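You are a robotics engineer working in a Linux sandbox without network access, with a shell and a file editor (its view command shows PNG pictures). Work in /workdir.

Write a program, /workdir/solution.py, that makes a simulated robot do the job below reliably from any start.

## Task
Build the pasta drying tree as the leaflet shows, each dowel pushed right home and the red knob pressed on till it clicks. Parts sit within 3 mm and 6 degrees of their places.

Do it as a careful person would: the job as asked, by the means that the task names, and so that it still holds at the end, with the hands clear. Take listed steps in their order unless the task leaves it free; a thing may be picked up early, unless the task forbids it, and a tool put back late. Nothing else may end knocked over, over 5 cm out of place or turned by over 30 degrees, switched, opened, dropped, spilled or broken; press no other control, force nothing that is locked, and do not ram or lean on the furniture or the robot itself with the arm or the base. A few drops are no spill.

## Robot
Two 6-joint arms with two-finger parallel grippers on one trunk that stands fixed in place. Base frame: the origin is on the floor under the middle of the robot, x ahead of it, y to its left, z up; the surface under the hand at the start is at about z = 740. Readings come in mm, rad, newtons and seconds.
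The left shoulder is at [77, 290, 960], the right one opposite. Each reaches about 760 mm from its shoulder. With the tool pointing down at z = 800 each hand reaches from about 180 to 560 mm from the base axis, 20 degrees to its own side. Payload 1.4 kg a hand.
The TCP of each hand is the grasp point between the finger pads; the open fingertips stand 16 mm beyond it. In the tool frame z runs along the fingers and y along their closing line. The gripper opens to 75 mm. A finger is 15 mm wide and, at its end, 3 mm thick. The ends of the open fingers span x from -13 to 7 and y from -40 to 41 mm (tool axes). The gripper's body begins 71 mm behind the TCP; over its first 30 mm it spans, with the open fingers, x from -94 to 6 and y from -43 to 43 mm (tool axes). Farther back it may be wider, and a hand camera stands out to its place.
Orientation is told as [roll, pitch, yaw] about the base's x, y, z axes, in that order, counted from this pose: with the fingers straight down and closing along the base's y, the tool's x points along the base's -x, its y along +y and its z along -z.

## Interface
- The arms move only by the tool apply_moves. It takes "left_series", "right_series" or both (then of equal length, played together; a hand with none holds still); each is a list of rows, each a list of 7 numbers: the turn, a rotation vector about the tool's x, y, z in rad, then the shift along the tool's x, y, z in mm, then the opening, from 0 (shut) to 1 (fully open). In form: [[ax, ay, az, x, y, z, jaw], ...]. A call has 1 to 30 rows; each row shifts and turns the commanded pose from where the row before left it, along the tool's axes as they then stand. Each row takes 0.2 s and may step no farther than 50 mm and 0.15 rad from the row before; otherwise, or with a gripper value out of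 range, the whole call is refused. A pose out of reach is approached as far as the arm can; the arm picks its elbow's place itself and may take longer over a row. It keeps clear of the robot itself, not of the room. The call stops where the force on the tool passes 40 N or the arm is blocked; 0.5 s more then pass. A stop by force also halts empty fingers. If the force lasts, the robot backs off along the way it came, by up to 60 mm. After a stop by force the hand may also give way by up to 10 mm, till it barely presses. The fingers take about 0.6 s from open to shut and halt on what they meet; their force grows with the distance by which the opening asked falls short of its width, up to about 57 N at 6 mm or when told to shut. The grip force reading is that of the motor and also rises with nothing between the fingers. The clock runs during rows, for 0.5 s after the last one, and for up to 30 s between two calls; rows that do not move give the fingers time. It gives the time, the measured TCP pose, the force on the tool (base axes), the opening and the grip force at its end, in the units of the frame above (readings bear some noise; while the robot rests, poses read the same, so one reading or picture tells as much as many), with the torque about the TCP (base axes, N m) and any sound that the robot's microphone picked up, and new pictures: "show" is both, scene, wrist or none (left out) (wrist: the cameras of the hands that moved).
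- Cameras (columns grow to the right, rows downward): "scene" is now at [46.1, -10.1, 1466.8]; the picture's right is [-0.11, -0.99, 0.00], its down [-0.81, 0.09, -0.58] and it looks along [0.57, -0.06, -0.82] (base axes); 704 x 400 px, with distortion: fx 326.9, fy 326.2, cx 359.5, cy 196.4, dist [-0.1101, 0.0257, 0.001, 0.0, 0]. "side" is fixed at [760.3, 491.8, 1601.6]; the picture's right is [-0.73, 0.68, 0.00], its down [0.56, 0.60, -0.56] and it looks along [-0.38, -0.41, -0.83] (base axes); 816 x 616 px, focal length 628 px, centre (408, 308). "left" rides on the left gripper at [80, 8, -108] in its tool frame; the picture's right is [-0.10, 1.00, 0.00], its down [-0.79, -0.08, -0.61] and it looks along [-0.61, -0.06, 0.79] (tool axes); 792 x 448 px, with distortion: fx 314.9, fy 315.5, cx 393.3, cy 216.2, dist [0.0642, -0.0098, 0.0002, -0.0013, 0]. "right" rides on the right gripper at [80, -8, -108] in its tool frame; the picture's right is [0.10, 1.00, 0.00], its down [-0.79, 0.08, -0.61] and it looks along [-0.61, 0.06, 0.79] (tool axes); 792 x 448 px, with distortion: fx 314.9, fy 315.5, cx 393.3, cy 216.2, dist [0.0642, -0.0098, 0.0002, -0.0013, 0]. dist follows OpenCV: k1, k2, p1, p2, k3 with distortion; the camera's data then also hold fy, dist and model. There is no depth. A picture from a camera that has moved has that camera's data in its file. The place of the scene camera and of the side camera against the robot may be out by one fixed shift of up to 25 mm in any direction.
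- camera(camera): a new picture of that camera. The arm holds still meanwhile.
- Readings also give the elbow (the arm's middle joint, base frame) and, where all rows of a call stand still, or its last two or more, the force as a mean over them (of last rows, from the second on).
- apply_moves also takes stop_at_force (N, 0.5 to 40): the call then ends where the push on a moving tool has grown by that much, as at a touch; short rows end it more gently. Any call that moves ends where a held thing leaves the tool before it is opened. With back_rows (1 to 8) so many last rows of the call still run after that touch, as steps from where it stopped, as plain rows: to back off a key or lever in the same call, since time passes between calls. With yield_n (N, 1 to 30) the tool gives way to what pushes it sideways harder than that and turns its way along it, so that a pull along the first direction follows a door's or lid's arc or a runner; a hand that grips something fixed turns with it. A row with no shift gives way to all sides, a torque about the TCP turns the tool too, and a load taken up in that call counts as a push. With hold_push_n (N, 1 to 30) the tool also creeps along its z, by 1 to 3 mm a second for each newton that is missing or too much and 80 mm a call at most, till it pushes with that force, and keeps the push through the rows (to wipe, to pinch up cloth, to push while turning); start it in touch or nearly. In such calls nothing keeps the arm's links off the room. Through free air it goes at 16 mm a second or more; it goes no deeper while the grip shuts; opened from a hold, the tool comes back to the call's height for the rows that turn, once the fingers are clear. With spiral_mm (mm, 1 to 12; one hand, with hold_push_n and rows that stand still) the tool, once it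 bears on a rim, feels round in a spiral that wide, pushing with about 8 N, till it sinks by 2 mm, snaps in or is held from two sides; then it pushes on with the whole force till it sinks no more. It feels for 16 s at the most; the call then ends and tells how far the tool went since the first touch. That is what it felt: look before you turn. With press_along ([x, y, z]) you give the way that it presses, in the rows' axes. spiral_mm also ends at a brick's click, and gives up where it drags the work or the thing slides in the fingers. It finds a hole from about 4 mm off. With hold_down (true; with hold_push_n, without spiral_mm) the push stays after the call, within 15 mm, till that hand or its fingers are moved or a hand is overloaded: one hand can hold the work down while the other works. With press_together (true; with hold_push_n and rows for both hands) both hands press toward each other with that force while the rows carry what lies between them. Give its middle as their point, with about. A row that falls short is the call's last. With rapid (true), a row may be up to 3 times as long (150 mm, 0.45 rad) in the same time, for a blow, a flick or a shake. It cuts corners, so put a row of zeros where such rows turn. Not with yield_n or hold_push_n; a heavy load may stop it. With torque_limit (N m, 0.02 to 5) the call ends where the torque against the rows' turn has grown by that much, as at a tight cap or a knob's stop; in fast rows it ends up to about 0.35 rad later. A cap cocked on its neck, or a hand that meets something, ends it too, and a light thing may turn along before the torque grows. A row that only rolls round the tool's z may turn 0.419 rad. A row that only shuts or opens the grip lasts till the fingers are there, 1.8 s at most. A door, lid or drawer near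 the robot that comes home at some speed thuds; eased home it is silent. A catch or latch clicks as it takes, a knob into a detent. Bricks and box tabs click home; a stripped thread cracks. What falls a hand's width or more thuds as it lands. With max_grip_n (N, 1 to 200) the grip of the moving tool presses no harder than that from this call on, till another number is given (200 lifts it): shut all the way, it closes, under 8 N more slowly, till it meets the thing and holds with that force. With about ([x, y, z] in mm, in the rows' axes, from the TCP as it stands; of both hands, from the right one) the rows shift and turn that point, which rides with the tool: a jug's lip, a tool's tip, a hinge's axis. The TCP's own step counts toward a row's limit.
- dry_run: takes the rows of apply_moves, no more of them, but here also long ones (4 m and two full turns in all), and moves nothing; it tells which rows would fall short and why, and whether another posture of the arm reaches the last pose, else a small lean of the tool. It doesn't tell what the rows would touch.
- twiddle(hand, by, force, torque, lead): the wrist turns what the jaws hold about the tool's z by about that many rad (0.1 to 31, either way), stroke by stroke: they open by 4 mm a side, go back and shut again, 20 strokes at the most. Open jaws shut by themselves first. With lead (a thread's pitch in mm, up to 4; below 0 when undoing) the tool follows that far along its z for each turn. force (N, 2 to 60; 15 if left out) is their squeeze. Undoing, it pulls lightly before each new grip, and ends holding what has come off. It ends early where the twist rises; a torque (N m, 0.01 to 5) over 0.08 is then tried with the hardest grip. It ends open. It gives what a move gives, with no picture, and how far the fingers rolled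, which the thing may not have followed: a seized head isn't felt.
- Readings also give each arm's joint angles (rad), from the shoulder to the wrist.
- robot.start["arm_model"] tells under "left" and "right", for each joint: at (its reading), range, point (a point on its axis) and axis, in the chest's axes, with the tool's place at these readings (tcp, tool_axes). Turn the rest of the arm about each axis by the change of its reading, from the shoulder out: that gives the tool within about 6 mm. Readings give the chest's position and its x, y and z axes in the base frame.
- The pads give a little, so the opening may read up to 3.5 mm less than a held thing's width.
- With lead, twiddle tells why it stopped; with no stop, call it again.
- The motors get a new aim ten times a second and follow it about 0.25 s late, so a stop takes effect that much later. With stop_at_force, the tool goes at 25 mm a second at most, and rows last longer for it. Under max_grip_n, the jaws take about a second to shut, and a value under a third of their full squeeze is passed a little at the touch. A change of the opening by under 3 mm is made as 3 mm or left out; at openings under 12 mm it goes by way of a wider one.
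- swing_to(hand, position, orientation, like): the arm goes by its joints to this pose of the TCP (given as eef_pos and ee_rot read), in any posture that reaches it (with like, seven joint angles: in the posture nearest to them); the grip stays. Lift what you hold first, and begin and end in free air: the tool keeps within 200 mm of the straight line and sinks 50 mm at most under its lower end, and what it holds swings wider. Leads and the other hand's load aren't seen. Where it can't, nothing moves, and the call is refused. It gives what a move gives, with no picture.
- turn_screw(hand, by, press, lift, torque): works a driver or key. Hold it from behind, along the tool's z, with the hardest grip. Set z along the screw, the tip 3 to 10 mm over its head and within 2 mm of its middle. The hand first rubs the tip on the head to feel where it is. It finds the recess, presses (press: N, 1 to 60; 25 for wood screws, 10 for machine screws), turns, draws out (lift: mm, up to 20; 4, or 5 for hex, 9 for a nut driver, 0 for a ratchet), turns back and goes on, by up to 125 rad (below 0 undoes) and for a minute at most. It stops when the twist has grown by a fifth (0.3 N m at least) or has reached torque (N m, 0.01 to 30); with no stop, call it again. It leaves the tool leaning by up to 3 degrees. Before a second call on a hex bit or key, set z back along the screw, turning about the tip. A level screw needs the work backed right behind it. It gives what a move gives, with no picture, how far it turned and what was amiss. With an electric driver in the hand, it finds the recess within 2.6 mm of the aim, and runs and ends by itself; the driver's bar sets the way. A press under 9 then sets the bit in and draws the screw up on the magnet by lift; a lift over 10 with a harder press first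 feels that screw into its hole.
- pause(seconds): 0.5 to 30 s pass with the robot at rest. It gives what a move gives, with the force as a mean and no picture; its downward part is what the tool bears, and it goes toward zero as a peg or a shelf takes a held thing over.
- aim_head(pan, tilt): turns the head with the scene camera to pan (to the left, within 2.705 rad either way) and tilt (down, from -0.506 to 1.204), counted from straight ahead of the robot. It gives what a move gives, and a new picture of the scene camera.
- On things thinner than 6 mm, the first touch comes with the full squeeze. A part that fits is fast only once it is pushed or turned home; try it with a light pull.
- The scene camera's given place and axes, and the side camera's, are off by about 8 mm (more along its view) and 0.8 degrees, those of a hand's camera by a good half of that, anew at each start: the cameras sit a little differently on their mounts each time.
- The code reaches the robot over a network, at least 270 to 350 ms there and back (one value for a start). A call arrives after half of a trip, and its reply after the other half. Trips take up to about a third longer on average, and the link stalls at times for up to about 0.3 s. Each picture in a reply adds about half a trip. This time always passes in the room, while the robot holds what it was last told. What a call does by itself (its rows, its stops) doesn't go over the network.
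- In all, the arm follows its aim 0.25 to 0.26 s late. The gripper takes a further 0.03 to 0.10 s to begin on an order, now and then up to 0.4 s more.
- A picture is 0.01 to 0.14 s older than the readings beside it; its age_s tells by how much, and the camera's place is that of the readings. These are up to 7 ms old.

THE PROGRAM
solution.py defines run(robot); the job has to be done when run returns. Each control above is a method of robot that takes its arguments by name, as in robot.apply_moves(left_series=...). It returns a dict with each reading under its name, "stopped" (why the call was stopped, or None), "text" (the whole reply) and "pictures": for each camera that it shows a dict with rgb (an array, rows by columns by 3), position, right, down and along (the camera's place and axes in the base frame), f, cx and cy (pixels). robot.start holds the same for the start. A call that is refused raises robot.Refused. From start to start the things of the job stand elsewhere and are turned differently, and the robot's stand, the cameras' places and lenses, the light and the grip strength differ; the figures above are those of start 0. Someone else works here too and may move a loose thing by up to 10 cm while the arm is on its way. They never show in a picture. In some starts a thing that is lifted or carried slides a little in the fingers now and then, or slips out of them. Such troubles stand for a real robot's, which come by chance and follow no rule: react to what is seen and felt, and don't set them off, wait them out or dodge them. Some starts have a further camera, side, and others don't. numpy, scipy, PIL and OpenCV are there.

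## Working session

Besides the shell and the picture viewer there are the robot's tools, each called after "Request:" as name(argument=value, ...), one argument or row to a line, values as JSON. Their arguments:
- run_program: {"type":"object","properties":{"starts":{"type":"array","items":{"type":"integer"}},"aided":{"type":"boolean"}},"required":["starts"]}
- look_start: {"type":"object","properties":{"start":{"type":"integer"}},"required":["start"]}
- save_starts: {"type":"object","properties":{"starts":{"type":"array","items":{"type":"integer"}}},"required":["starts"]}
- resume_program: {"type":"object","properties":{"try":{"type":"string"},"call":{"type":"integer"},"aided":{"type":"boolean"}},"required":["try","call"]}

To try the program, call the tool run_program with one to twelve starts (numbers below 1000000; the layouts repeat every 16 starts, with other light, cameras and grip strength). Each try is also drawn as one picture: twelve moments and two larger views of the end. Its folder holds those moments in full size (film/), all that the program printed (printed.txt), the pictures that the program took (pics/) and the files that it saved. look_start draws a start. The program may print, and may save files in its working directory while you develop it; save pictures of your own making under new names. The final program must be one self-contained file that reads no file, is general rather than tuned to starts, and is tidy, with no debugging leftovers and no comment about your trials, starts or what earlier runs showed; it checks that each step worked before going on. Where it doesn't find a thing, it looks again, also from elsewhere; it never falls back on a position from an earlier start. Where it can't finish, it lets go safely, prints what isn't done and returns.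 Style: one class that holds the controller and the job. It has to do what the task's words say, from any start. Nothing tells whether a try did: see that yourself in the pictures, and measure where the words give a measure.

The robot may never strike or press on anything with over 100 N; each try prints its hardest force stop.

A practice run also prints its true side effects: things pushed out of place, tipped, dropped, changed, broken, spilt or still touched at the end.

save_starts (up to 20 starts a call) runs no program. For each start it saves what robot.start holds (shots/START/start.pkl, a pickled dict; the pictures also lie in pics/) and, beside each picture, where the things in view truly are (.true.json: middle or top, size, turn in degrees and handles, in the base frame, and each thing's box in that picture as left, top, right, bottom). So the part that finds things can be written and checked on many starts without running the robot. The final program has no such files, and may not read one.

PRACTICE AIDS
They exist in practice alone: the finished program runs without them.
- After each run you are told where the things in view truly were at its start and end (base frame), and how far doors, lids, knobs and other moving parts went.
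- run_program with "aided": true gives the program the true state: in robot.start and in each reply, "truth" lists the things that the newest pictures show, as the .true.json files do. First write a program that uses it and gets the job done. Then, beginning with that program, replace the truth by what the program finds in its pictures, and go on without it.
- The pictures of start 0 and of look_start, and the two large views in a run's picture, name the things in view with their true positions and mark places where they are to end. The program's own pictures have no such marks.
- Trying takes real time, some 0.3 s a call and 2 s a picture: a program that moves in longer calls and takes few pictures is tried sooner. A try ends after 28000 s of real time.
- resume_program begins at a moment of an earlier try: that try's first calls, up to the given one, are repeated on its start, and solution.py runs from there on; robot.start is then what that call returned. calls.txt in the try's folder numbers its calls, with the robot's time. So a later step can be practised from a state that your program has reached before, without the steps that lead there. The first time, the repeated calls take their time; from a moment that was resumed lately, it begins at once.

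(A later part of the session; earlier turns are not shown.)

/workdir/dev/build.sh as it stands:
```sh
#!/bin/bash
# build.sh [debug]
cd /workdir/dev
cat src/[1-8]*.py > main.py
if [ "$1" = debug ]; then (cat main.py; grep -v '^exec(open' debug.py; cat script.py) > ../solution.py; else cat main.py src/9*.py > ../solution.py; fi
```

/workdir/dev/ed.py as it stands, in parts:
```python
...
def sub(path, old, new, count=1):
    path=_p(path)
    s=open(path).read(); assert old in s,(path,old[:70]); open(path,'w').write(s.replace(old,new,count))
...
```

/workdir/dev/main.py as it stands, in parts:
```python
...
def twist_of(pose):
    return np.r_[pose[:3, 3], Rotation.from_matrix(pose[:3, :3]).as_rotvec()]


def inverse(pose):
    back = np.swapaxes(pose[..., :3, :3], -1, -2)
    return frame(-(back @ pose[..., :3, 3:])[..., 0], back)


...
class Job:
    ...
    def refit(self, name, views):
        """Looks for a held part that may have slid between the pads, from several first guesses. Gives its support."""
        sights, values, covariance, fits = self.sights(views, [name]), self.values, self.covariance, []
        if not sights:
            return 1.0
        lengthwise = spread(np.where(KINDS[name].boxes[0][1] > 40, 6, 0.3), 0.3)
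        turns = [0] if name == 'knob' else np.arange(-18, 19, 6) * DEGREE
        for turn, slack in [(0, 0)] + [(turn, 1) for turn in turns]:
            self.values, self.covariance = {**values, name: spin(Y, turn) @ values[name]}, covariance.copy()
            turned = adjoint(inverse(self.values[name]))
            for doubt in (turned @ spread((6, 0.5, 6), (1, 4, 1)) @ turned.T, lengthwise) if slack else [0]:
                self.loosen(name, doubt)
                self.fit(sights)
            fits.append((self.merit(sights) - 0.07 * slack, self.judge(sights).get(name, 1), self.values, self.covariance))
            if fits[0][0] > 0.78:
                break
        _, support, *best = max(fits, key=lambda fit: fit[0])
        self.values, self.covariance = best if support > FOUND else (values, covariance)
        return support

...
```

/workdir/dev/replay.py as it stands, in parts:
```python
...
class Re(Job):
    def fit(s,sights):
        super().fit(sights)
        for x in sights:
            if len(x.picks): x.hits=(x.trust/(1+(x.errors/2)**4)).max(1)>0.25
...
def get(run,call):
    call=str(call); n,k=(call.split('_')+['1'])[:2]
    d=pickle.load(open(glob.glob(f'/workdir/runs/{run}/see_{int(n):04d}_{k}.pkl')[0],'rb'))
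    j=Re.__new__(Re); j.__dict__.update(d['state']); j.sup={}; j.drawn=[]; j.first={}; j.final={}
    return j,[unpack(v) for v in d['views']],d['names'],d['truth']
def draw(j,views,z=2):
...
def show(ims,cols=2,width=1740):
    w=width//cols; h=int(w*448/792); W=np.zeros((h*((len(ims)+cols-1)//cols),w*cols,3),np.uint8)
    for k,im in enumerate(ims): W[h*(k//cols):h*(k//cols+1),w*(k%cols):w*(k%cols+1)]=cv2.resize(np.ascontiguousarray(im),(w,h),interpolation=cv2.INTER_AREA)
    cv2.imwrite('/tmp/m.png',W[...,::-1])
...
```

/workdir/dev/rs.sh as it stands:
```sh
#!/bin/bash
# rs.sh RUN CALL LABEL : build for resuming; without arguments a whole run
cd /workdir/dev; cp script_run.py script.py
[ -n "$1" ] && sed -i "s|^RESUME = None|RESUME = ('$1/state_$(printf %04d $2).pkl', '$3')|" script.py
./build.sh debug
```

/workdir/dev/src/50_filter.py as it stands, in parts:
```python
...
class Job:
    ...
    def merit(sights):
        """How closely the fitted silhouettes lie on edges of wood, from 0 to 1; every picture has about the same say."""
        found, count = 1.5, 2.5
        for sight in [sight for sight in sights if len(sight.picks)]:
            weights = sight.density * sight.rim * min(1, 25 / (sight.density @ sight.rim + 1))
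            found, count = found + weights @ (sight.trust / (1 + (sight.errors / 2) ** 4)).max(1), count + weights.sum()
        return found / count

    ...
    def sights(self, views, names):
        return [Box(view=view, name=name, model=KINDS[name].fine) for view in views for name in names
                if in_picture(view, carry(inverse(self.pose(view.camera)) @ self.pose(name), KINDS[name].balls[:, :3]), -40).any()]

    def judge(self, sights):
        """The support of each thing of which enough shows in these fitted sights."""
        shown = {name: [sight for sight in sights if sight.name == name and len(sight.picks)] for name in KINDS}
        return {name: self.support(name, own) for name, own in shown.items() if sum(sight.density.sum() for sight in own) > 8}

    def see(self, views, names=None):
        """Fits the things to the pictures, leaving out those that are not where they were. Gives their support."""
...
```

```bash
cd /workdir/dev && cat src/70_steps* src/75_carry*
```

```text
    # ------------------------------------------------------------------------------------------ getting ready

    def get_ready(self):
        """Parks the hands, measures where their cameras sit, and finds the table."""
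        for hand in HANDS:
            views = [view_of(hand, self.robot.start['pictures'][hand])]
            self.travel(hand, joints_at(hand, shift(z=20) @ glide(self.pose(f'{hand} hand'), PARK[hand], [0.5])[0]))
            views.append(self.photo(hand))
            self.park(hand)
            self.find_mount(hand, views + [self.photo(hand)])
        self.find_table(self.overview(0.0))
        self.survey()

    def overview(self, pan):
        view = view_of('scene', self.robot.aim_head(pan=pan, tilt=1.0)['pictures']['scene'])
        self.values['neck'] = view.given
        return view

    def survey(self):
        """Looks over the table till every part is found: from the head, then from the hands. What is nowhere else is on its seat."""
        for hand in HANDS:
            self.park(hand)
        for pan in (0.0, -0.35, 0.35):
            view = self.overview(pan)
            self.doubt(self.see([view]), self.loose())
            self.pick_out(view)
            if not self.missing():
                break
        if pan:
            self.overview(0.0)
        for hand, point in LOOKOUTS:
            if self.missing() and hand not in self.taken and self.watch(hand, np.array(point), 380, 0.3, KINDS):
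                view = self.photo(hand)
                self.see([view])
                self.pick_out(view)
                self.park(hand)
        self.lost -= set(filter(self.on_seat, self.lost))

    def glance(self):
        """Looks whether a loose part has been moved meanwhile, and if so, where to."""
        self.doubt(self.see([self.photo('scene')]), self.loose())
        if self.missing():
            self.survey()

    def free_hands(self):
        return [hand for hand in HANDS if hand not in self.taken]

    def inspect(self, name):
        """Takes a close look at a thing with a hand's camera."""
        middle = carry(self.pose(name), KINDS[name].middle)
        for hand in sorted(self.free_hands(), key=lambda hand: length(middle - SHOULDER[hand])):
            if length(self.pose(f'{OTHER[hand]} hand')[:3, 3] - middle) < 350:
                self.park(OTHER[hand])
            if self.watch(hand, middle + (0, 0, 0.5 * KINDS[name].middle[2]), 240, 0.45, self.riders(name)):
                view = self.photo(hand)
                self.jog(name, 4, 2)
                seen = self.see([view])
                if name in POSTS and seen.get(name, 0) > FOUND:
                    self.find_turn(name, [view])
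                    seen = self.see([view], [name])
                if name in seen and not self.unseen([name], seen):
                    self.unchecked.discard(name)
                    return
        self.lost.add(name)
        raise RuntimeError(f'the {KINDS[name].label} is not where it was')

    def make_sure(self, name):
        """Sees to it that the place of a thing is known from close by."""
        if name not in self.things():
            self.survey()
        if name not in self.things():
            raise RuntimeError(f'the {KINDS[name].label} is nowhere to be seen')
        if name in self.unchecked:
            self.inspect(name)

    def unseen(self, names, seen):
        """Those of the named things that did not show. The parts of the tree vouch for one another."""
        tree = {name: seen[name] > FOUND for name in ('foot', *self.placed) if name in seen}
        return [name for name in names if seen.get(name, 1) <= FOUND and not (name in tree and np.mean([*tree.values()]) >= 0.5)]

    def follow(self, names, *cameras):
        """Looks, allowing for the named things' having slid a little. Gives those of them that are not to be found."""
        views = [self.photo(camera) for camera in cameras]
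        carried = [name for name in names if self.parents[name] not in (None, *KINDS) and self.riders(name) == [name]]
        seen = self.see(views, [part for part in self.parts() if part not in carried])
        for name in [name for name in names if seen.get(name, 1) <= FOUND]:
            root = [node for node in self.lineage(name) if node in KINDS][-1]
            if self.on_seat(name):
                self.loosen(name, spread((0.3, 0.3, 8), 2))
            if self.parents[root] is None:
                self.jog(root, 10, 6)
            else:
                self.loosen(root, spread(6, 7))
            seen.update({part: support - 0.2 for part, support in self.see(views, self.riders(root)).items()})
        seen.update({name: self.refit(name, views) for name in carried})
        return self.unseen(names, seen)

    def confirm(self, names, *cameras):
        """Looks, and gives up the step unless the named things are where they were thought to be."""
        missing = self.follow(names, *cameras)
        self.lost.update(name for name in missing if self.parents[name] is None or self.on_seat(name))
        if missing:
            raise RuntimeError(f'the {KINDS[missing[0]].label} is not where it was')

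    # ------------------------------------------------------------------------------------------ planning

    def ease(self, hand, holds, opening, layout, away, touch=()):
        """The cost of each of these poses for a hand that comes along its fingers, and can go by the vector away."""
        joints = self.posture(hand, np.array([holds, holds @ shift(z=-STAND_OFF), frame(away) @ holds]))
        costs, reached = np.full(holds.shape[:-2], np.inf), leeway(joints).min(0) > 0.02
        if reached.any():
            room = self.room(hand, joints[:2, reached], opening, layout, touch=touch).min(0)
            costs[reached] = np.where(room > 1, strain(joints[:, reached]).mean(0) + np.clip(10 - room, 0, None) / 10, np.inf)
        for bad in self.bad_holds:
            costs += 2 * (np.abs((holds - bad) * (60, 60, 60, 1)).max((-1, -2)) < 8)
        return costs

    def plan(self, name, goals, costs=0.0, away=LIFT * Z, hands=HANDS, grips=None, pose=None):
        """The best hand and grip for taking a thing to one of the goals, or None. costs are added by goal and grip."""
        grips, twins, plans = grips or GRIPS[name], KINDS[name].twins, []
        pose = self.pose(name) if pose is None else pose
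        for hand in [hand for hand in self.free_hands() if hand in hands]:
            taking = self.ease(hand, (pose @ twins)[:, None] @ grips.poses, grips.opening, {**self.layout(), name: pose}, LIFT * Z, [name])
            if np.isfinite(taking).any():
                putting = costs + self.ease(hand, goals[:, None] @ grips.poses, grips.opening, self.layout(name), away)
                totals = grips.costs + taking.min(0) + putting.min(0)
                best = np.argmin(totals)
                plans.append(Box(hand=hand, grip=grips.poses[best], width=grips.widths[best], weak=grips.weak[best], opening=grips.opening,
                                 cost=totals[best], twin=twins[np.argmin(taking[:, best])], goal=np.argmin(putting[:, best])))
        return min((plan for plan in plans if np.isfinite(plan.cost)), key=lambda plan: plan.cost, default=None)

    def clearance(self, balls, layout):
        """How far sets of balls keep from the things of a layout and from the table's edge."""
        gaps = [gap_to_box(balls, pose @ centre, half) for name, pose in layout.items() for centre, half in KINDS[name].boxes]
        return np.min(gaps + [(self.inside_table(balls) - balls[..., 3]).min(-1) + 20, gap_to_box(balls, *ROBOT_PLATE)], 0)

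    def free_places(self, name):
        """Poses in which a thing can rest off the building site, the handiest first."""
        x, y, turns = mesh(np.arange(230, 560, 30), np.arange(-500, 301, 30), np.arange(0, 360, 30) * DEGREE)
        stance = STANCES[name][0][0]
        poses = shift(x, y, TABLE) @ spin(Z, turns) @ shift(*-carry(stance, KINDS[name].middle)[:2]) @ stance
        balls = place_balls(poses, KINDS[name].balls)
        room = self.clearance(balls, self.layout(name))
        free = (room > 30) & ((length(balls[..., :2] - self.site) - balls[..., 3]).min(-1) > KEEP_OFF.get(name, SITE_RADIUS) + 10)
        shoulder = SHOULDER[PUSHER if name in DOWELS else HOLDER]
        costs = (np.abs(length(np.c_[x, y] - shoulder[:2]) - 330) / 60 + np.clip(80 - room, 0, None) / 20
                 + length(np.c_[x, y] - self.pose(name)[:2, 3]) / 300)
        return poses[[k for k in np.argsort(costs, kind='stable') if free[k]]]

    # ------------------------------------------------------------------------------------------ carrying

    def take_hold(self, name, plan):
        """Closes a hand on a thing, looking at it on the way in."""
        hand = plan.hand
        self.park(OTHER[hand])
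        self.relabel(name, plan.twin)
        self.jaw[hand] = plan.opening
        self.travel(hand, self.posture(hand, self.pose(name) @ plan.grip @ shift(z=-STAND_OFF)))
        self.confirm([name], hand)
        self.slide(hand, self.pose(name) @ plan.grip @ shift(z=-22))
        self.confirm([name], hand)
        self.bad_holds.append(self.pose(name) @ plan.grip)
        self.nudge(hand, self.pose(name) @ plan.grip, 1.2)
        if length(self.miss(f'{hand} hand', name, plan.grip)[:3]) > 6:
            raise RuntimeError(f'the hand does not get to the {KINDS[name].label}')
        self.taken[hand] = Box(name=name, plan=plan, origin=self.pose(name), join=None)
        self.set_jaws(hand, 0.0)
        if not self.holds(hand):
            raise RuntimeError(f'the fingers missed the {KINDS[name].label}')
        self.bad_holds.pop()

    def holds(self, hand):
        width = self.taken[hand].plan.width
        return width - 5 < self.gap[hand] < width + 3

    def check_load(self, hand, *cameras):
        """Makes sure that a thing is still in the fingers, and measures how it lies in them."""
        name = self.taken[hand].name
        if not self.holds(hand):
            raise RuntimeError(f'the {KINDS[name].label} has slipped out')
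        self.loosen(name, spread(1.5, 1.5))
        self.confirm([name], *cameras)

    def can_put(self, hand, poses):
        """At which of these poses the hand can leave the thing that it holds, as that now lies in the fingers."""
        held = self.taken[hand]
        joints = self.posture(hand, self.holding(hand, poses))
        return self.room(hand, joints, held.plan.opening, self.layout(held.name)) > 0

    def check_grip(self, hand, pose):
        """Gives up the step if a thing has slid so far in the fingers that it cannot be put at this pose."""
        held = self.taken[hand]
        slid = twist_of(self.values[held.name] @ held.plan.grip)
        if length(slid * (1, 1, 1, 50, 50, 50)) > 6 and not self.can_put(hand, pose):
            raise RuntimeError(f'the {KINDS[held.name].label} has slid too far in the fingers')

    def pick_up(self, name, plan):
        self.take_hold(name, plan)
        self.hang(name, f'{plan.hand} hand')
        self.nudge(plan.hand, shift(z=LIFT) @ self.pose(f'{plan.hand} hand'), 5.0)
        self.check_load(plan.hand, plan.hand)

    def let_go(self, hand):
        """Opens the fingers and draws them back."""
        self.set_jaws(hand, self.taken.pop(hand).plan.opening)
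        self.slide(hand, self.pose(f'{hand} hand') @ shift(z=-STAND_OFF), 20)
        self.trim[hand] = np.zeros(6)

    def holding(self, hand, pose):
        """The pose of a hand at which the thing that it holds has this pose."""
        return pose @ inverse(self.values[self.taken[hand].name])

    def ground(self, name, pose):
        """Tells the filter that a thing now rests on the table, as high and as level as at this pose."""
        self.uproot(name, None)
        self.loosen(name, spread(2, 2))
        upright = np.abs(pose[2, :3]) > 0.7
        self.pin(name, None, pose, np.where(upright, 0.05, 1e3), np.where(upright, 1e3, 0.03))

    def set_down(self, hand, pose):
        """Puts a held thing down. One that has slid too far for that is righted by its touching down."""
        held = self.taken[hand]
        self.travel(hand, self.posture(hand, shift(z=LIFT) @ pose @ held.plan.grip))
        self.loosen(held.name, spread(1.5, 1.5))
        self.follow([held.name], hand)
        goal = self.holding(hand, pose) if self.can_put(hand, pose) else pose @ held.plan.grip
        self.nudge(hand, shift(z=6) @ goal, 1.5)
        self.slide(hand, shift(z=-3) @ goal, 5)
        self.follow([held.name], hand)
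        self.ground(held.name, pose)
        self.let_go(hand)
        self.confirm([held.name], hand)

    def is_handy(self, name, pose):
        """Whether a part that lay at this pose could be taken from there to where it belongs."""
        goals = shift(*self.site, TABLE + HEIGHTS[name]) @ SPINS if name in HEIGHTS else pose[None]
        hands = [PUSHER] if name in DOWELS else [HOLDER] if name == 'knob' else HANDS
        return self.plan(name, goals, hands=hands, pose=pose) is not None

    def put_aside(self, name):
        """Moves a thing to a free place, a handy one if possible."""
        self.make_sure(name)
        places = self.free_places(name)[:240]
        for first in range(0, len(places), 12):
            goals = places[first:first + 12]
            goals = goals[[self.is_handy(name, goal) for goal in goals]]
            plan = self.plan(name, goals) if len(goals) else None
            if plan:
                break
        else:
            goals = places
            plan = self.plan(name, goals) if len(goals) else None
        if plan is None:
            return self.tow(name)
        self.pick_up(name, plan)
        self.set_down(plan.hand, goals[plan.goal])

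    def hooks(self, hand, name, end):
        """The best way for a fingertip to get behind one end of a bar and draw it towards the site: its cost and poses."""
        pose, (centre, half) = self.pose(name), KINDS[name].boxes[0]
        outward = end * pose[:3, np.argmax(half)]
        far = np.cross(Z, outward) * np.sign(np.cross(Z, outward) @ (pose[:3, 3] - (*BEST_SITE, TABLE)))
        corner = carry(pose, centre[:3, 3]) + half.max() * outward + np.median(half) * far
        insets, sides, yaws, pitches, rolls = mesh((-4, 0, 6, 15), (-1, 1), *(np.arange(*span) * DEGREE for span in (
            (-42, 43, 7), (-40, 81, 5), (-75, 76, 15))))
        holds = (frame(corner + 16 * far - np.outer(insets, outward)) @ hand_down(pitches, heading(corner - SHOULDER[hand]) + yaws)
                 @ spin(Z, rolls) @ shift(-2, sides * (FULL_GAP / 2 + 1), -13))
        moves = np.array([14 * outward + LIFT * Z, 14 * outward, 0 * Z, -30 * far - 22 * outward, -130 * far - 50 * outward])
        reached = np.flatnonzero(leeway(self.posture(hand, frame(moves[:2, None]) @ holds)).min(0) > 0.03)
        reached = reached[self.room(hand, self.posture(hand, holds[reached]), FULL_GAP, {name: pose}) > 0]
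        ways = frame(moves[:, None]) @ holds[reached]
        joints = self.posture(hand, ways)
        room = self.room(hand, joints, FULL_GAP, self.layout(name)).min(0)
        costs = np.where(room > 4, strain(joints).mean(0) + np.clip(10 - room, 0, None) / 4 - insets[reached] / 5, np.inf)
        return (costs.min(), hand, inverse(pose) @ ways[:, np.argmin(costs)]) if len(costs) else (np.inf, hand, None)

    def tow(self, name):
        """Draws a bar that no hand can grip away, with a fingertip hooked behind one of its ends."""
        ways = [self.hooks(hand, name, end) for hand in self.free_hands() for end in (-1, 1) if name in BARS]
        cost, hand, way = min(ways, key=lambda entry: entry[0], default=(np.inf, None, None))
        if not np.isfinite(cost):
            raise RuntimeError(f'no hand reaches the {KINDS[name].label}')
        self.park(OTHER[hand])
        self.jaw[hand] = FULL_GAP
        self.travel(hand, self.posture(hand, self.pose(name) @ way[0]))
        self.confirm([name], hand)
        self.nudge(hand, self.pose(name) @ way[1], 1.5)
        self.confirm([name], hand)
        way = self.pose(name) @ way
        self.lost.add(name)
        for pose in (*way[2:], shift(z=LIFT) @ way[-1]):
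            self.slide(hand, pose, 8)

    def fetch(self, name, goals, **options):
        """Picks a thing up with a grip that suits one of the goals; if need be it is first laid down more handily."""
        for _ in range(5):
            self.make_sure(name)
            plan = self.plan(name, goals, **options)
            if plan:
                self.pick_up(name, plan)
                return plan
            self.put_aside(name)
        raise RuntimeError(f'there is no grip on the {KINDS[name].label}')
```

```bash
cd /workdir/dev && cat src/80_join* src/85_job* src/90*
```

```text
    # ------------------------------------------------------------------------------------------ joining

    def miss(self, name, base, place):
        """How a part lies off a place on its base, along and about the axes of that place."""
        return twist_of(inverse(self.pose(base) @ place) @ self.pose(name))

    def is_home(self, name, base):
        """The knob is home once it has clicked, and any other part once it is seen to be."""
        miss = self.miss(name, base, self.seats[name])
        deep = self.snapped and miss[2] < 5 if name == 'knob' else miss[2] < 2.2
        return deep and length(miss[:2]) < 2.5 and length(miss[3:5]) < 4 * DEGREE

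    def line_up(self, hand, name, base, place, tolerance):
        """Steers a held part to a place on its base, by what both hands' cameras see.

        Every try has the same run-up, so that the joints' friction repeats itself and can be trimmed away.
        """
        ends = self.posture(hand, self.holding(hand, self.pose(base) @ place @ shift(z=(0, 10))))
        run_up = np.copysign(np.maximum(np.abs(ends[1] - ends[0]), 0.016), ends[1] - ends[0])
        for attempt in range(7):
            self.check_grip(hand, self.pose(base) @ self.seats[name])
            goal = self.posture(hand, self.holding(hand, self.pose(base) @ place))
            start = goal + self.trim[hand] - JOINT_FRICTION * np.sign(run_up) + run_up
            self.send({hand: np.vstack([self.paced(hand, start[None], 15), start - np.outer((0, 0.5, 1), run_up)])})
            self.trim[hand] = self.trim[hand] + np.clip(goal - self.joints[hand], -0.03, 0.03) / (attempt + 1.2)
            self.loosen(name, spread(0.2, 0.1))
            self.confirm([name, base], *HANDS)
            if length(self.miss(name, base, place) * (1, 1, 0.15, 20, 20, 20)) < tolerance * (1 + attempt / 10):
                break

    def feel(self, name, base):
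        """Looks at a part that is being pushed, when it and its base may have given way. Gives how far it is from home."""
        if self.parents['foot'] is None:
            self.jog('foot', 0.5, 0.3)
        self.rattle()
        for hand in self.taken:
            self.loosen(f'{hand} hand', spread(1.5, 0.7))
            self.loosen(self.taken[hand].name, spread(0.5, 0.5))
        self.confirm([name, base], *HANDS)
        return self.miss(name, base, self.seats[name])[2]

    def pusher(self, hand, name, join):
        """Gives a function that pushes a held part in, as from some height. A hand that holds the base pushes back."""
        rest = self.pose(join.base)
        home, holds = rest @ self.seats[name], {each: self.holding(each, frame()) for each in self.taken}

        def push(force, height, bias=0.0):
            postures = {each: self.posture(each, rest @ hold) for each, hold in holds.items()}
            postures[hand] = self.posture(hand, home @ shift(z=height) @ holds[hand]) + bias
            self.lean(postures, home[:3, 3], {each: (-force if each == hand else force) * home[:3, 2] for each in holds})

        return push

    def enter(self, hand, name, join):
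        """Gets the end of a held part into its joint, with a light push under which the chamfers guide it.

        If it stops on the rim all the same, it backs off and aims a little aside.
        """
        seat = self.seats[name]
        for aside in ((0, 0), (0, 0), (0.8, 0), (-0.8, 0), (0, 0.8), (0, -0.8)):
            self.line_up(hand, name, join.base, shift(z=join.high) @ seat @ shift(*aside, join.depth + 6), join.play)
            push, axis = self.pusher(hand, name, join), (self.pose(join.base) @ seat)[:3, 2]
            self.advance(hand, (join.depth - 4 - self.miss(name, join.base, seat)[2]) * axis)
            push(LIGHT_PUSH, join.depth - 4)
            if self.feel(name, join.base) < join.depth - 3.5:
                return
            push(0.0, join.depth + 12)
        raise RuntimeError(f'the {KINDS[name].label} does not go in')

    def lodge(self, name, join, left):
        """Takes a part to sit in its joint, so far from home. The shallower it sits, the more it may droop."""
        droop = 1.5 + max(left, 0) / 6
        self.put(name, join.base, self.seats[name] @ shift(z=max(left - 1, 0)), spread((0.4, 0.4, 3), (droop, droop, 2)))

    def press(self, hand, name, join):
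        """Pushes a part home with a growing force, keeping it in line."""
        seat, push, hold = self.seats[name], self.pusher(hand, name, join), self.holding(hand, frame())
        left, force, bias = self.miss(name, join.base, seat)[2], 0.4 * join.firm, np.zeros(6)
        try:
            while force <= STRONGEST_PUSH and not (self.snapped if name == 'knob' else left <= 1.0 + (force > join.firm + 5)):
                push(force, max(left - 14, -3), bias)
                before, left = left, self.feel(name, join.base)
                in_line = self.posture(hand, self.pose(join.base) @ seat @ shift(z=left) @ hold)
                bias += 0.6 * np.clip(in_line - self.joints[hand], -0.05, 0.05)
                force += 0.0 if before - left > 5 else 3.0
        finally:
            self.lodge(name, join, left)
        push(min(STRONGEST_PUSH, max(join.firm, force + 3)), -2, bias)

    def regrip(self, name, join, costs, hands):
        """Takes hold again of a part that is on its seat but not home."""
        twins = inverse(self.seats[name]) @ join.seats
        alike = np.abs(twins[:, None] - KINDS[name].twins).max((2, 3)).min(1, keepdims=True) < 1e-6
        plan = self.plan(name, self.pose(name) @ twins, np.where(alike, costs, np.inf), np.zeros(3), hands)
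        if plan is None:
            raise RuntimeError(f'there is no grip on the {KINDS[name].label}')
        plan.twin, self.seats[name] = twins[plan.goal], join.seats[plan.goal]
        self.take_hold(name, plan)
        self.hang(name, f'{plan.hand} hand')
        return plan.hand

    def bring(self, name, join, costs, hands):
        """Fetches a part and holds it before its joint."""
        seats, away = self.pose(join.base) @ join.seats, shift(z=join.depth + 35)
        plan = self.fetch(name, seats, costs=costs, away=away[2, 3] * seats[0, :3, 2], hands=hands)
        self.seats[name], self.snapped = join.seats[plan.goal], False
        self.travel(plan.hand, self.posture(plan.hand, self.holding(plan.hand, self.pose(join.base) @ self.seats[name] @ away)))
        return plan.hand

    def mount(self, name, join, costs=0.0, hands=HANDS):
        """Puts a part on its base, pushes it home, and looks whether it is. A weak grip only serves to get it in."""
        base = join.base
        for _ in range(3):
            fresh = not self.on_seat(name)
            hand = (self.bring if fresh else self.regrip)(name, join, costs, hands)
            self.taken[hand].join, weak = join, fresh and self.taken[hand].plan.weak
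            if OTHER[hand] not in self.taken:
                self.watch(OTHER[hand], carry(self.pose(base) @ self.seats[name], join.depth * Z), 190, 0.7, [name, base], join.depth + 45)
            self.check_load(hand, *HANDS)
            if self.miss(name, base, self.seats[name])[2] > join.depth:
                self.enter(hand, name, join)
            if weak:
                self.lodge(name, join, self.miss(name, base, self.seats[name])[2])
            else:
                self.press(hand, name, join)
            self.relax()
            self.let_go(hand)
            self.feel(name, base)
            if not weak and self.is_home(name, base):
                self.placed[name] = join
                return
        raise RuntimeError(f'the {KINDS[name].label} is not home')

    # ------------------------------------------------------------------------------------------ the dowels

    def turn_tree(self, hole):
        """Turns the tree on its site, stroke by stroke, till a hole faces the pushing hand, and holds the post behind it."""
        for _ in range(10):
            now = self.pose('drilled')
            turn = wrapped(PUSH_HEADING - heading((now @ MOUTHS[hole])[:3, 2]))
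            back = self.site - now[:2, 3]
            faces = abs(turn) < 9 * DEGREE and length(back) < 30
            stroke = 0.0 if faces or length(back) > 50 else np.clip(1.05 * turn, -52 * DEGREE, 52 * DEGREE)
            goal = shift(*unit(back) * min(length(back), 8 if length(back) < 25 else 45)) @ now @ spin(Z, stroke)
            if HOLDER not in self.taken:
                plan = self.plan('drilled', goal[None], away=np.zeros(3), hands=[HOLDER], grips=steadying_grips([hole] if faces else range(8)))
                if plan is None:
                    raise RuntimeError('there is no grip on the tree')
                self.take_hold('drilled', plan)
                self.uproot('drilled', f'{HOLDER} hand')
                self.rattle()
                self.check_load(HOLDER, HOLDER)
                if faces:
                    return
            self.slide(HOLDER, self.holding(HOLDER, goal))
            self.relax()
            self.release_tree()
        raise RuntimeError('the tree does not turn')

    def release_tree(self):
        self.rattle()
        now = self.pose('foot')
        self.ground('foot', shift(*now[:2, 3], TABLE) @ spin(Z, heading(now[:3, 0])))
        self.let_go(HOLDER)
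        self.confirm(['drilled'], HOLDER)

    def pushing_costs(self, seats, grips):
        """For each seat and grip: how far the pusher's joints give, and how much the two arms' aims would clash."""
        joints = self.posture(PUSHER, seats[:, None] @ grips.poses)
        costs, reached = np.full(joints.shape[:-1], np.inf), leeway(joints) > 0
        joints, point, force = joints[reached], seats[0, :3, 3], STRONGEST_PUSH * seats[0, :3, 2]
        leads = {PUSHER: self.lead(PUSHER, joints, point, -force), HOLDER: self.lead(HOLDER, self.joints[HOLDER], point, force)}
        gaps = [gap_to_balls(hand_balls(arm_at(PUSHER, joints + share * leads[PUSHER]).tool, grips.opening * (share == 0)),
                             hand_balls(arm_at(HOLDER, self.joints[HOLDER] + share * leads[HOLDER]).tool, self.gap[HOLDER]))
                for share in np.linspace(0, 1, 9)]
        costs[reached] = (6 * np.abs(leads[PUSHER]).max(-1) + np.clip(-5 - np.min(gaps, 0), 0, None) / 6 + np.clip(25 - gaps[0], 0, None) / 6
                          + 10 * np.clip(-0.1 - leeway(joints + leads[PUSHER]), 0, None))
        return costs

    def choose_dowel(self, seats, costs):
        """The nearest of the loose dowels that the pushing hand can take."""
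        spare = sorted((name for name in self.loose() if name in DOWELS),
                       key=lambda name: length(carry(self.pose(name), DOWEL.middle) - SHOULDER[PUSHER]))
        if not spare:
            raise RuntimeError('no dowel is to be seen')
        return next((name for name in spare if self.plan(name, seats, costs, np.zeros(3), [PUSHER])), spare[0])

    def add_dowel(self, hole):
        if HOLDER not in self.taken:
            self.make_sure('foot')
            self.clear_site()
        self.turn_tree(hole)
        join = DOWEL_JOINS[hole]
        seats = self.pose('drilled') @ join.seats
        costs = self.pushing_costs(seats, GRIPS[DOWELS[0]])
        self.mount(next(filter(self.on_seat, DOWELS), None) or self.choose_dowel(seats, costs), join, costs, [PUSHER])

    # ------------------------------------------------------------------------------------------ the steps

    def choose_site(self):
        """Picks where the tree is to stand: handy for both arms, clear of the fixed things, with few parts in the way."""
        self.make_sure('foot')
        sites = np.column_stack(mesh(np.arange(360, 451, 10), np.arange(-140, 11, 10))).astype(float)
        middles = np.array([[[*site, TABLE, 0]] for site in sites])
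        layout = self.layout()
        fixed = {name: pose for name, pose in layout.items() if name in ('rack', 'leaflet', *DOWELS)}
        costs = length((sites - BEST_SITE) / (30, 45)) ** 2 + np.clip(SITE_RADIUS - self.clearance(middles, fixed), 0, None) / 3
        for name, distance in KEEP_OFF.items():
            costs += 0.4 * (length(sites - layout[name][:2, 3]) < distance)
        self.site = sites[np.argmin(costs)]

    def clear_site(self, *but):
        """Moves the loose parts that are in the tree's way, or that would be out of reach once it stands."""
        for name in [name for name in self.loose() if name not in BARS + but]:
            pose = self.pose(name)
            if name in DOWELS and pose[2, 3] > TABLE + RACK_HEIGHT - 5:
                continue
            distance = length(carry(pose, KINDS[name].balls[:, :3])[:, :2] - self.site).min()
            if distance < KEEP_OFF.get(name, SITE_RADIUS) or not self.is_handy(name, pose):
                self.put_aside(name)

    def lay_foot(self):
        """Clears the site and lays the foot bar on it."""
        for name in ('cross', *POSTS, 'knob'):
            if name not in self.things():
                self.make_sure(name)
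        self.choose_site()
        self.clear_site()
        turns = np.arange(0, 360, 10) * DEGREE
        goals = shift(*self.site, TABLE) @ spin(Z, turns)
        if self.clearance(place_balls(goals, FOOT.balls), self.layout('foot')).max() < 20:
            self.put_aside('cross')
        room = self.clearance(place_balls(goals, FOOT.balls), self.layout('foot'))
        costs = np.where(room > 15, np.clip(50 - room, 0, None) / 25 + 0.5 * np.cos(turns - PUSH_HEADING) ** 2, np.inf)
        plan = self.fetch('foot', goals, costs=costs[:, None])
        self.set_down(plan.hand, goals[plan.goal])

    def add_part(self, name):
        if HOLDER in self.taken:
            self.release_tree()
        self.glance()
        self.make_sure('foot')
        if name == 'cross' and name in self.loose() and length(self.pose('foot')[:2, 3] - self.site) > 25:
            self.lay_foot()
        self.clear_site(name)
        costs = 0.0
        if name == 'drilled':
            holes = self.pose('plain') @ JOINS[name].seats @ MOUTHS[0]
            costs = 0.3 * np.abs(wrapped(heading(holes[:, :3, 2]) - PUSH_HEADING))[:, None]
        self.mount(name, JOINS[name], costs)

    def steps(self):
        steps = [('finding the parts', self.get_ready), ('the foot bar', self.lay_foot)]
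        steps += [(f'the {KINDS[name].label}', partial(self.add_part, name)) for name in ('cross', *POSTS)]
        steps += [(f'dowel {hole + 1}', partial(self.add_dowel, hole)) for hole in range(8)]
        return steps + [('the knob', partial(self.add_part, 'knob'))]

    def give_back(self, hand):
        """Lets go of a thing where that is safe: on the table, in its joint, or back where it was taken from."""
        name, join = self.taken[hand].name, self.taken[hand].join
        miss = self.miss(name, join.base, self.seats[name]) if join else np.full(6, np.inf)
        entered = join.depth - miss[2] if length(miss[:2]) < 6 else -np.inf
        if self.parents[name] != f'{hand} hand':
            self.let_go(hand)
        elif self.riders(name) != [name]:
            self.release_tree()
        elif join and (entered > 11 or not self.holds(hand)):
            self.lodge(name, join, join.depth - (entered if self.holds(hand) else 7))
            self.let_go(hand)
            self.lost.update(self.follow([name], *HANDS))
        elif not self.holds(hand):
            self.hang(name, None)
            self.lost.add(name)
            self.let_go(hand)
        else:
            if entered > -30:
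                self.taken[hand].join = None
                self.advance(hand, (entered + 35) * (self.pose(join.base) @ self.seats[name])[:3, 2])
            self.set_down(hand, self.taken[hand].origin)

    def recover(self):
        """Frees both hands after a failed step, and looks anew where everything is."""
        self.relax()
        for hand in (PUSHER, HOLDER):
            if hand in self.taken:
                self.give_back(hand)
            self.withdraw(hand)
        self.unchecked.update(self.loose())
        self.survey()

    def attempt(self, label, step):
        for tried in range(TRIES):
            try:
                if tried:
                    self.recover()
                step()
                return True
            except Exception as trouble:
                print(f'Trouble with {label}: {trouble}')
        return False

    def finish(self):
        """Leaves the hands empty and clear of the work."""
        if self.taken:
            self.recover()
        for hand in HANDS:
            self.park(hand)

    def run(self):
        steps = self.steps()
        for number, (label, step) in enumerate(steps):
            if not self.attempt(label, step):
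                print('Not done: ' + ', '.join(label for label, _ in steps[number:]) + '.')
                break
        self.attempt('clearing the hands', self.finish)


def run(robot):
    Job(robot).run()
```

```bash
cd /workdir/dev && cat debug.py script_run.py replay.py multi.py ed.py fk.sh; ls; ls /workdir /workdir/*/ | head -80; nproc; free -g; df -h /workdir
```

```text
import pickle, time, traceback, resource
np.set_printoptions(precision=2, suppress=True, linewidth=200)
TRUE = {'pegged foot bar': 'foot', 'cross bar': 'cross', 'plain post': 'plain', 'drilled post': 'drilled', 'top knob': 'knob'}


class Spy:
    def __init__(s, robot, job):
        s.robot, s.job, s.start, s.calls, s.Refused, s.pics = robot, job, robot.start, 0, robot.Refused, []
        s.truth, s.clock = robot.start.get('truth'), 0

    def __getattr__(s, name):
        def call(**k):
            r = getattr(s.robot, name)(**k)
            s.calls += 1
            s.clock = r.get('clock', s.clock)
            if r.get('truth'):
                s.truth = r['truth']
            for cam, p in r.get('pictures', {}).items():
                s.pics.append((s.calls, cam))
                if False:
                    pickle.dump(dict(picture=p, truth=r.get('truth'), state=s.job.state()), open(f'pic_{s.job.base + s.calls:04d}_{cam}.pkl', 'wb'))
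            if r.get('stopped') or any(w in r.get('text', '').lower() for w in ('sound', 'click', 'thud', 'heard', 'short')):
                s.job.note('TEXT', [l for l in r['text'].split('\n') if not l.startswith(('left_', 'right_', 'chest', 'head', 'clock', 'left joints', 'right joints'))])
            return r
        return call


class Debug(Job):
    def __init__(s, robot, path=None):
        s.file, s.base = open('notes.txt', 'w'), 0
        if path:
            s.robot = Spy(robot, s); s.restore('/workdir/runs/' + path)
        else:
            super().__init__(Spy(robot, s))

    def state(s):
        return {k: v for k, v in s.__dict__.items() if k not in ('robot', 'file', 'recover', 'steps')}

    def checkpoint(s, tag):
        if not hasattr(s, 'aim'): return
        state = s.state(); state['base'] = s.base + s.robot.calls
        pickle.dump(state, open(f'state_{state["base"]:04d}.pkl', 'wb'))
        s.note('CHECKPOINT', tag)

    def restore(s, path):
        s.__dict__.update(pickle.load(open(path, 'rb')))

    def note(s, *a):
        print(f'[{s.base + s.robot.calls} {s.robot.clock:.0f}s]', *a, file=s.file, flush=True)

    def support(s, name, sights):
        v = s.sup[name] = super().support(name, sights)
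        return v

    def see(s, views, names=None):
        t = time.time(); s.sup = {}
        n = s.base + s.robot.calls; s.count = s.count + 1 if s.__dict__.get('seen_at') == n else 1; s.seen_at = n
        packed = [{**vars(v), 'tone': None, 'image': cv2.imencode('.png', np.clip(v.image + 0.5, 0, 255).astype(np.uint8), [16, 1])[1]} for v in views]
        pickle.dump(dict(state=s.state(), views=packed, names=names, truth=s.robot.truth), open(f'see_{n:04d}_{s.count}.pkl', 'wb'))
        seen = super().see(views, names)
        s.note('see', ''.join(v.camera[0] for v in views), ' '.join(f'{n.replace("dowel ", "d")}={100*v:.0f}' for n, v in sorted(s.sup.items())),
               'MISSED' * any(v <= FOUND for v in seen.values()), *[n.replace('dowel ', 'd') for n in seen if seen[n] <= FOUND], f'{time.time() - t:.1f}s')
        return seen

    def follow(s, names, *cameras):
        s.asked = names; before = {n: s.values[n] for n in names}
        missing = super().follow(names, *cameras); s.asked = None
        for n in names:
            d = twist_of(inverse(before[n]) @ s.values[n])
            if length(d * (1, 1, 1, 80, 80, 0)) > 5 and s.parents[n]:
                s.note('SLID', n, d[:3].round(1), np.degrees(d[3:]).round(1), f'{s.sup.get(n, -1):.2f}')
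        return missing

    def refit(s, name, views):
        s.merits = []; t = time.time(); v = super().refit(name, views)
        s.note('refit', name, f'{v:.2f} merit', ' '.join(f'{100*m:.0f}' for m in s.merits), f'{time.time() - t:.1f}s')
        return v

    def merit(s, sights):
        s.merits.append(Job.merit(sights)); return s.merits[-1]

    def tow(s, name):
        s.note('TOW', name); super().tow(name); s.note('true', [t for t in s.robot.truth or [] if TRUE.get(t['name']) == name])

    def miss(s, name, base, place):
        m = super().miss(name, base, place)
        if name in DOWELS:
            R = (s.pose(base) @ place)[:3, :3]; U = np.c_[Z, np.cross(R[:, 2], Z), R[:, 2]].T @ R
        else:
            U = np.eye(3)
        text = f'miss {name} {(U @ m[:3]).round(1)} {np.degrees(U @ m[3:]).round(1)}'
        if text != s.__dict__.get('said'):
            s.note(text); s.said = text
        return m

    def attempt(s, label, step):
        s.note('STEP', label); s.checkpoint(label); t = time.time()
        def traced(f):
            def g():
                try:
                    f()
                except Exception as e:
                    s.fails = s.__dict__.get('fails', 0) + 1
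                    s.note('FAIL', label, repr(e), ' < '.join(f'{x.name}:{x.lineno}' for x in traceback.extract_tb(e.__traceback__)[:0:-1][:7]))
                    s.checkpoint('failed')
                    if s.fails > MAXFAIL or not isinstance(e, RuntimeError):
                        raise SystemExit
                    raise
            return g
        s.recover = traced(lambda: Job.recover(s))
        ok = super().attempt(label, traced(step))
        del s.recover
        s.note('DONE', label, ok, f'{time.time() - t:.0f}s real', f'{time.process_time():.0f}s cpu', f'{resource.getrusage(0).ru_maxrss // 1024}MB')
        return ok

    def take_hold(s, name, plan):
        g = plan.grip
        d = f'p{np.degrees(np.arcsin(-g[2,2])):.0f}@{g[2,3]:.0f}' if name in DOWELS else f'p{np.degrees(np.arccos(-g[2,2])):.0f} {g[:3,3].round()}'
        s.note('GRIP', name, plan.hand, d, f'cost {plan.cost:.1f}')
        super().take_hold(name, plan)
        s.note('gap', s.gap[plan.hand])

    def lean(s, postures, point, forces):
        super().lean(postures, point, forces)
        if any(length(f) for f in forces.values()):
            s.note('lean', ' '.join(f'{h} {length(f):.0f} felt {s.force[h] @ unit(f + 1e-9):.0f} err {np.abs(s.aim[h] - s.joints[h]).max():.2f}' for h, f in forces.items()))

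    def feel(s, name, base):
        z = super().feel(name, base)
        s.note('true', s.depth(name, base))
        return z

    def depth(s, name, base):
        T = s.robot.truth or []
        post = [t for t in T if t['name'] == 'drilled post']
        if name in DOWELS and post:
            mine = carry(s.pose(name), DOWEL.middle)
            d = min((t for t in T if t['name'] == 'dowel'), key=lambda t: length(t['centre'] - mine), default=None)
            return d and f"r {length((np.array(d['centre']) - post[0]['centre'])[:2]):.1f} tilt {d['tilt']} post {post[0]['centre']} {post[0]['tilt']}"
        return s.true(name, base)

    def true(s, name, base='foot'):
        T = {TRUE.get(t['name']): t for t in s.robot.truth or []}
        if name in T and base in T:
            return f"{np.array(T[name]['centre']) - T[base]['centre']} z{T[name]['foot_top_z']} yaw{T[name]['yaw'] - T[base]['yaw']} tilt{T[name]['tilt']}"

    def errors(s):
        out = []
        for t in s.robot.truth or []:
            name = TRUE.get(t['name'])
            if name in s.things():
                P = s.pose(name); c = carry(P, np.array([0, 0, t['size'][2] / 2]))
                out.append(f"{name} {c - t['centre']} {wrapped(np.degrees(heading(P[:3, 0])) - t['yaw'], 360 if name == 'drilled' else 180):.1f} tilt{t['tilt']}")
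        s.note('errors', ' | '.join(out))


exec(open('/workdir/dev/script.py').read())
MAXFAIL = 5
RESUME = None
def run(robot):
    j = Debug(robot, RESUME and RESUME[0])
    if RESUME:
        label = RESUME[1].lstrip('!'); j.fails = 0
        steps = j.steps(); steps = steps[[l for l, _ in steps].index(label):]
        if RESUME[1][0] == '!':
            steps = [('recover', lambda: Job.recover(j))] + steps
        j.steps = lambda: steps
    try:
        j.run()
    except SystemExit:
        pass
"""replay.py RUN CALL[_k] ... : redoes a look with the present code and draws it to /tmp/m.png"""
import sys,glob,time
from off import *
class Re(Job):
    def fit(s,sights):
        super().fit(sights)
        for x in sights:
            if len(x.picks): x.hits=(x.trust/(1+(x.errors/2)**4)).max(1)>0.25
    def support(s,name,sights):
        v=s.sup[name]=super().support(name,sights); s.first.setdefault(name,[Box(view=x.view,pixels=x.line.pixels,hits=x.hits) for x in sights]); s.final[name]=[Box(view=x.view,pixels=x.line.pixels,hits=x.hits) for x in sights]; return v
def unpack(v):
    v=Box(**v); v.image=cv2.imdecode(v.image,1).astype(np.float32)
    red,_,blue=np.moveaxis(np.log(v.image+15),-1,0); v.tone=red-blue+0.5*np.minimum(blue,4.3); return v
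def get(run,call):
    call=str(call); n,k=(call.split('_')+['1'])[:2]
    d=pickle.load(open(glob.glob(f'/workdir/runs/{run}/see_{int(n):04d}_{k}.pkl')[0],'rb'))
    j=Re.__new__(Re); j.__dict__.update(d['state']); j.sup={}; j.drawn=[]; j.first={}; j.final={}
    return j,[unpack(v) for v in d['views']],d['names'],d['truth']
def draw(j,views,z=2):
    out=[]
    for view in views:
        im=cv2.resize(np.clip(view.image,0,255).astype(np.uint8),None,fx=z,fy=z,interpolation=cv2.INTER_CUBIC)
        for xs in j.final.values():
            for x in xs:
                if x.view is view:
                    for p,hit in zip(x.pixels,x.hits):
                        cv2.circle(im,tuple(int(v) for v in np.round(((p+0.5)*z-0.5)*16)),14,(0,255,0) if hit else (255,0,255),-1,cv2.LINE_AA,4)
        out.append(im if view.camera=='scene' else im[::-1,::-1])
    return out
def show(ims,cols=2,width=1740):
    w=width//cols; h=int(w*448/792); W=np.zeros((h*((len(ims)+cols-1)//cols),w*cols,3),np.uint8)
    for k,im in enumerate(ims): W[h*(k//cols):h*(k//cols+1),w*(k%cols):w*(k%cols+1)]=cv2.resize(np.ascontiguousarray(im),(w,h),interpolation=cv2.INTER_AREA)
    cv2.imwrite('/tmp/m.png',W[...,::-1])
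def misses(j):
    return ' | '.join(f"{n} {j.miss(n,(JOINS[n].base if n in JOINS else 'drilled'),j.seats[n])[:3].round(1)}" for n in j.seats if n in j.things())
if __name__=='__main__':
    ims=[]
    for call in sys.argv[2:]:
        j,views,names,truth=get(sys.argv[1],call); t=time.time()
        seen=j.see(views,names)
        print(call,f'{time.time()-t:.1f}s',' '.join(f'{n.replace("dowel ","d")}={100*v:.0f}' for n,v in sorted(j.sup.items())))
        ims+=draw(j,views)
    show(ims,2 if len(ims)>1 else 1,1740 if len(ims)>1 else 1400)
"""multi.py RUN:CALL ... : like replay, over several runs"""
from replay import *
ims=[]
for a in sys.argv[1:]:
    run,call=a.split(':'); j,views,names,truth=get(run,call)
    seen=j.see(views,names)
    print(a,' '.join(f'{n.replace("dowel ","d")}={100*v:.0f}' for n,v in sorted(j.sup.items())))
    ims+=draw(j,views)
show(ims,2 if len(ims)>1 else 1,1740 if len(ims)>1 else 1400)
import glob
def _p(path):
    return (glob.glob(f'/workdir/dev/src/{path}*.py') or ['/workdir/dev/'+path])[0]
def sub(path, old, new, count=1):
    path=_p(path)
    s=open(path).read(); assert old in s,(path,old[:70]); open(path,'w').write(s.replace(old,new,count))
def between(path, a, b, new):
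    path=_p(path)
    s=open(path).read(); i=s.index(a); j=s.index(b,i) if b else len(s); open(path,'w').write(s[:i]+new+s[j:])
#!/bin/bash
export OMP_NUM_THREADS=1 OPENBLAS_NUM_THREADS=1
echo "$@" | tr ' ' '\n' | xargs -P2 -n1 timeout 280 python3 fake.py | grep -v '^Not done' | sort -n
armdraw.py
base.py
build.sh
cal.pkl
cal2.pkl
cal3.py
debug.py
dims.py
dry.py
dry2.py
dry3.py
dry4.py
dry5.py
dry6.py
ed.py
entries.py
entries2.py
fake.py
fake2.py
fake3.py
fin.py
fingerfit.py
fingerfit2.py
fitlib.py
fk.sh
forces.py
hist.py
hook.py
kin.py
knobfit.py
knobtest.py
last.sh
lay.py
main.py
mem.py
mem2.py
mon.sh
mon.txt
mont.py
mounts.pkl
multi.py
off.py
pair.py
replay.py
rs.sh
script.py
script_dowel.py
script_mount.py
script_push.py
script_run.py
slid.pkl
slid.py
slid1.py
slid2.py
src
src_v1
src_v2
src_v3
survey_test.py
t.py
t2.py
t3.py
t4.py
verd.pkl
verd.py
verd2.py
vis.py
zoom.py
/workdir:
dev
pics
runs
shots
solution.py
start0

/workdir/dev/:
armdraw.py
base.py
build.sh
cal.pkl
cal2.pkl
cal3.py
debug.py
dims.py
dry.py
dry2.py
dry3.py
dry4.py
dry5.py
dry6.py
ed.py
entries.py
entries2.py
fake.py
fake2.py
fake3.py
fin.py
fingerfit.py
fingerfit2.py
fitlib.py
fk.sh
forces.py
hist.py
hook.py
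kin.py
knobfit.py
knobtest.py
last.sh
lay.py
main.py
mem.py
mem2.py
mon.sh
mon.txt
mont.py
mounts.pkl
multi.py
off.py
pair.py
replay.py
rs.sh
script.py
script_dowel.py
script_mount.py
script_push.py
script_run.py
slid.pkl
slid.py
slid1.py
slid2.py
src
src_v1
src_v2
src_v3
survey_test.py
t.py
t2.py
t3.py
t4.py
verd.pkl
verd.py
verd2.py
vis.py
zoom.py

/workdir/pics/:
2
               total        used        free      shared  buff/cache   available
Mem:               3           0           3           0           0           3
Swap:              0           0           0
Filesystem      Size  Used Avail Use% Mounted on
/dev/vda        252G   11G   71G  13% /
```

```bash
cd /workdir/dev && cat off.py && python3 - <<'EOF'
from ed import *
sub('55','''            fits.append((self.merit(sights) - 0.07 * slack, self.judge(sights).get(name, 1), self.values, self.covariance))
            if fits[0][0] > 0.78:
                break
''','''            merit, support = self.merit(sights), self.judge(sights).get(name, 1)
            fits.append((merit + 0.3 * support - 0.08 * slack, support, self.values, self.covariance))
            if not slack and min(merit, support) > 0.75:
                break
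''')
EOF
./build.sh debug; cat > /tmp/t.py <<'EOF'
import sys; sys.path.insert(0,'/workdir/dev')
from replay import *
ims=[]
for call in (216,222):
    j,views,names,truth=get('036_start16',call)
    j.see(views,names); before=j.values['drilled']
    print(j.refit('drilled',views), twist_of(inverse(before)@j.values['drilled']).round(2))
    s=j.sights(views,['drilled']); j.fit(s); j.judge(s)
    ims+=draw(j,views)
show(ims)
EOF
python3 /tmp/t.py; ls /workdir/runs
```

```text
from main import *
import pickle
np.set_printoptions(precision=2,suppress=True,linewidth=200)
def load(path):
    j=Job.__new__(Job); j.__dict__.update(pickle.load(open('/workdir/runs/'+path,'rb'))); return j
0.9936283636314308 [ 0.57  4.65 -9.51  0.03 -0.   -0.  ]
0.998112308856145 [-0.07  0.58 -6.86  0.    0.    0.  ]
033_start1
033_start10
033_start11
033_start13
033_start14
033_start3
033_start4
033_start5
033_start6
033_start7
033_start8
033_start9
036_start12
036_start15
036_start16
036_start17
036_start18
036_start21
036_start22
036_start25
036_start26
036_start3
036_start30
036_start4
```

```bash
cd /workdir/dev && ./rs.sh && ./fk.sh 3 15 && rm -rf /workdir/runs/033_*
```

```text
3 [430. -60.] 17s knob:rp20c0.2 foot:rp22c1.0 cross:rp10c2.1 plain:rp8c0.4 drilled:rp32c0.3 Tp68 Tp68 d1:lp45@129c4.5 Tp68 d2:lp50@129c4.4 Tp68 d3:lp40@138c4.5 Tp68 d4:lp50@129c8.3 d4:lp50@139c3.1 Tp68 d5:lp40@128c9.1 d5:lp50@139c3.1 Tp68 d6:lp25@137c12.5 d6:lp50@139c3.1 Tp68 d7:lp15@136c13.1 d7:lp50@139c3.1 Tp68 d8:lp15@136c12.7 d8:lp50@139c3.1 knob:rp35c0.2
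15 [400. -60.] 22s plain:rp16c0.3 knob:rp5c0.3 foot:rp30c1.4 cross:lp20c1.9 plain:rp8c0.4 drilled:rp24c1.1 Tp68 Tp68 Tp68 Tp68 d1:lp30@128c4.8 Tp68 d2:lp40@138c4.1 Tp68 d3:lp50@129c3.9 Tp68 d4:lp50@129c4.0 Tp68 d5:lp50@129c4.1 Tp68 d6:lp50@129c4.2 Tp68 d7:lp50@129c4.2 Tp68 d8:lp50@129c4.2 knob:rp35c0.2
```

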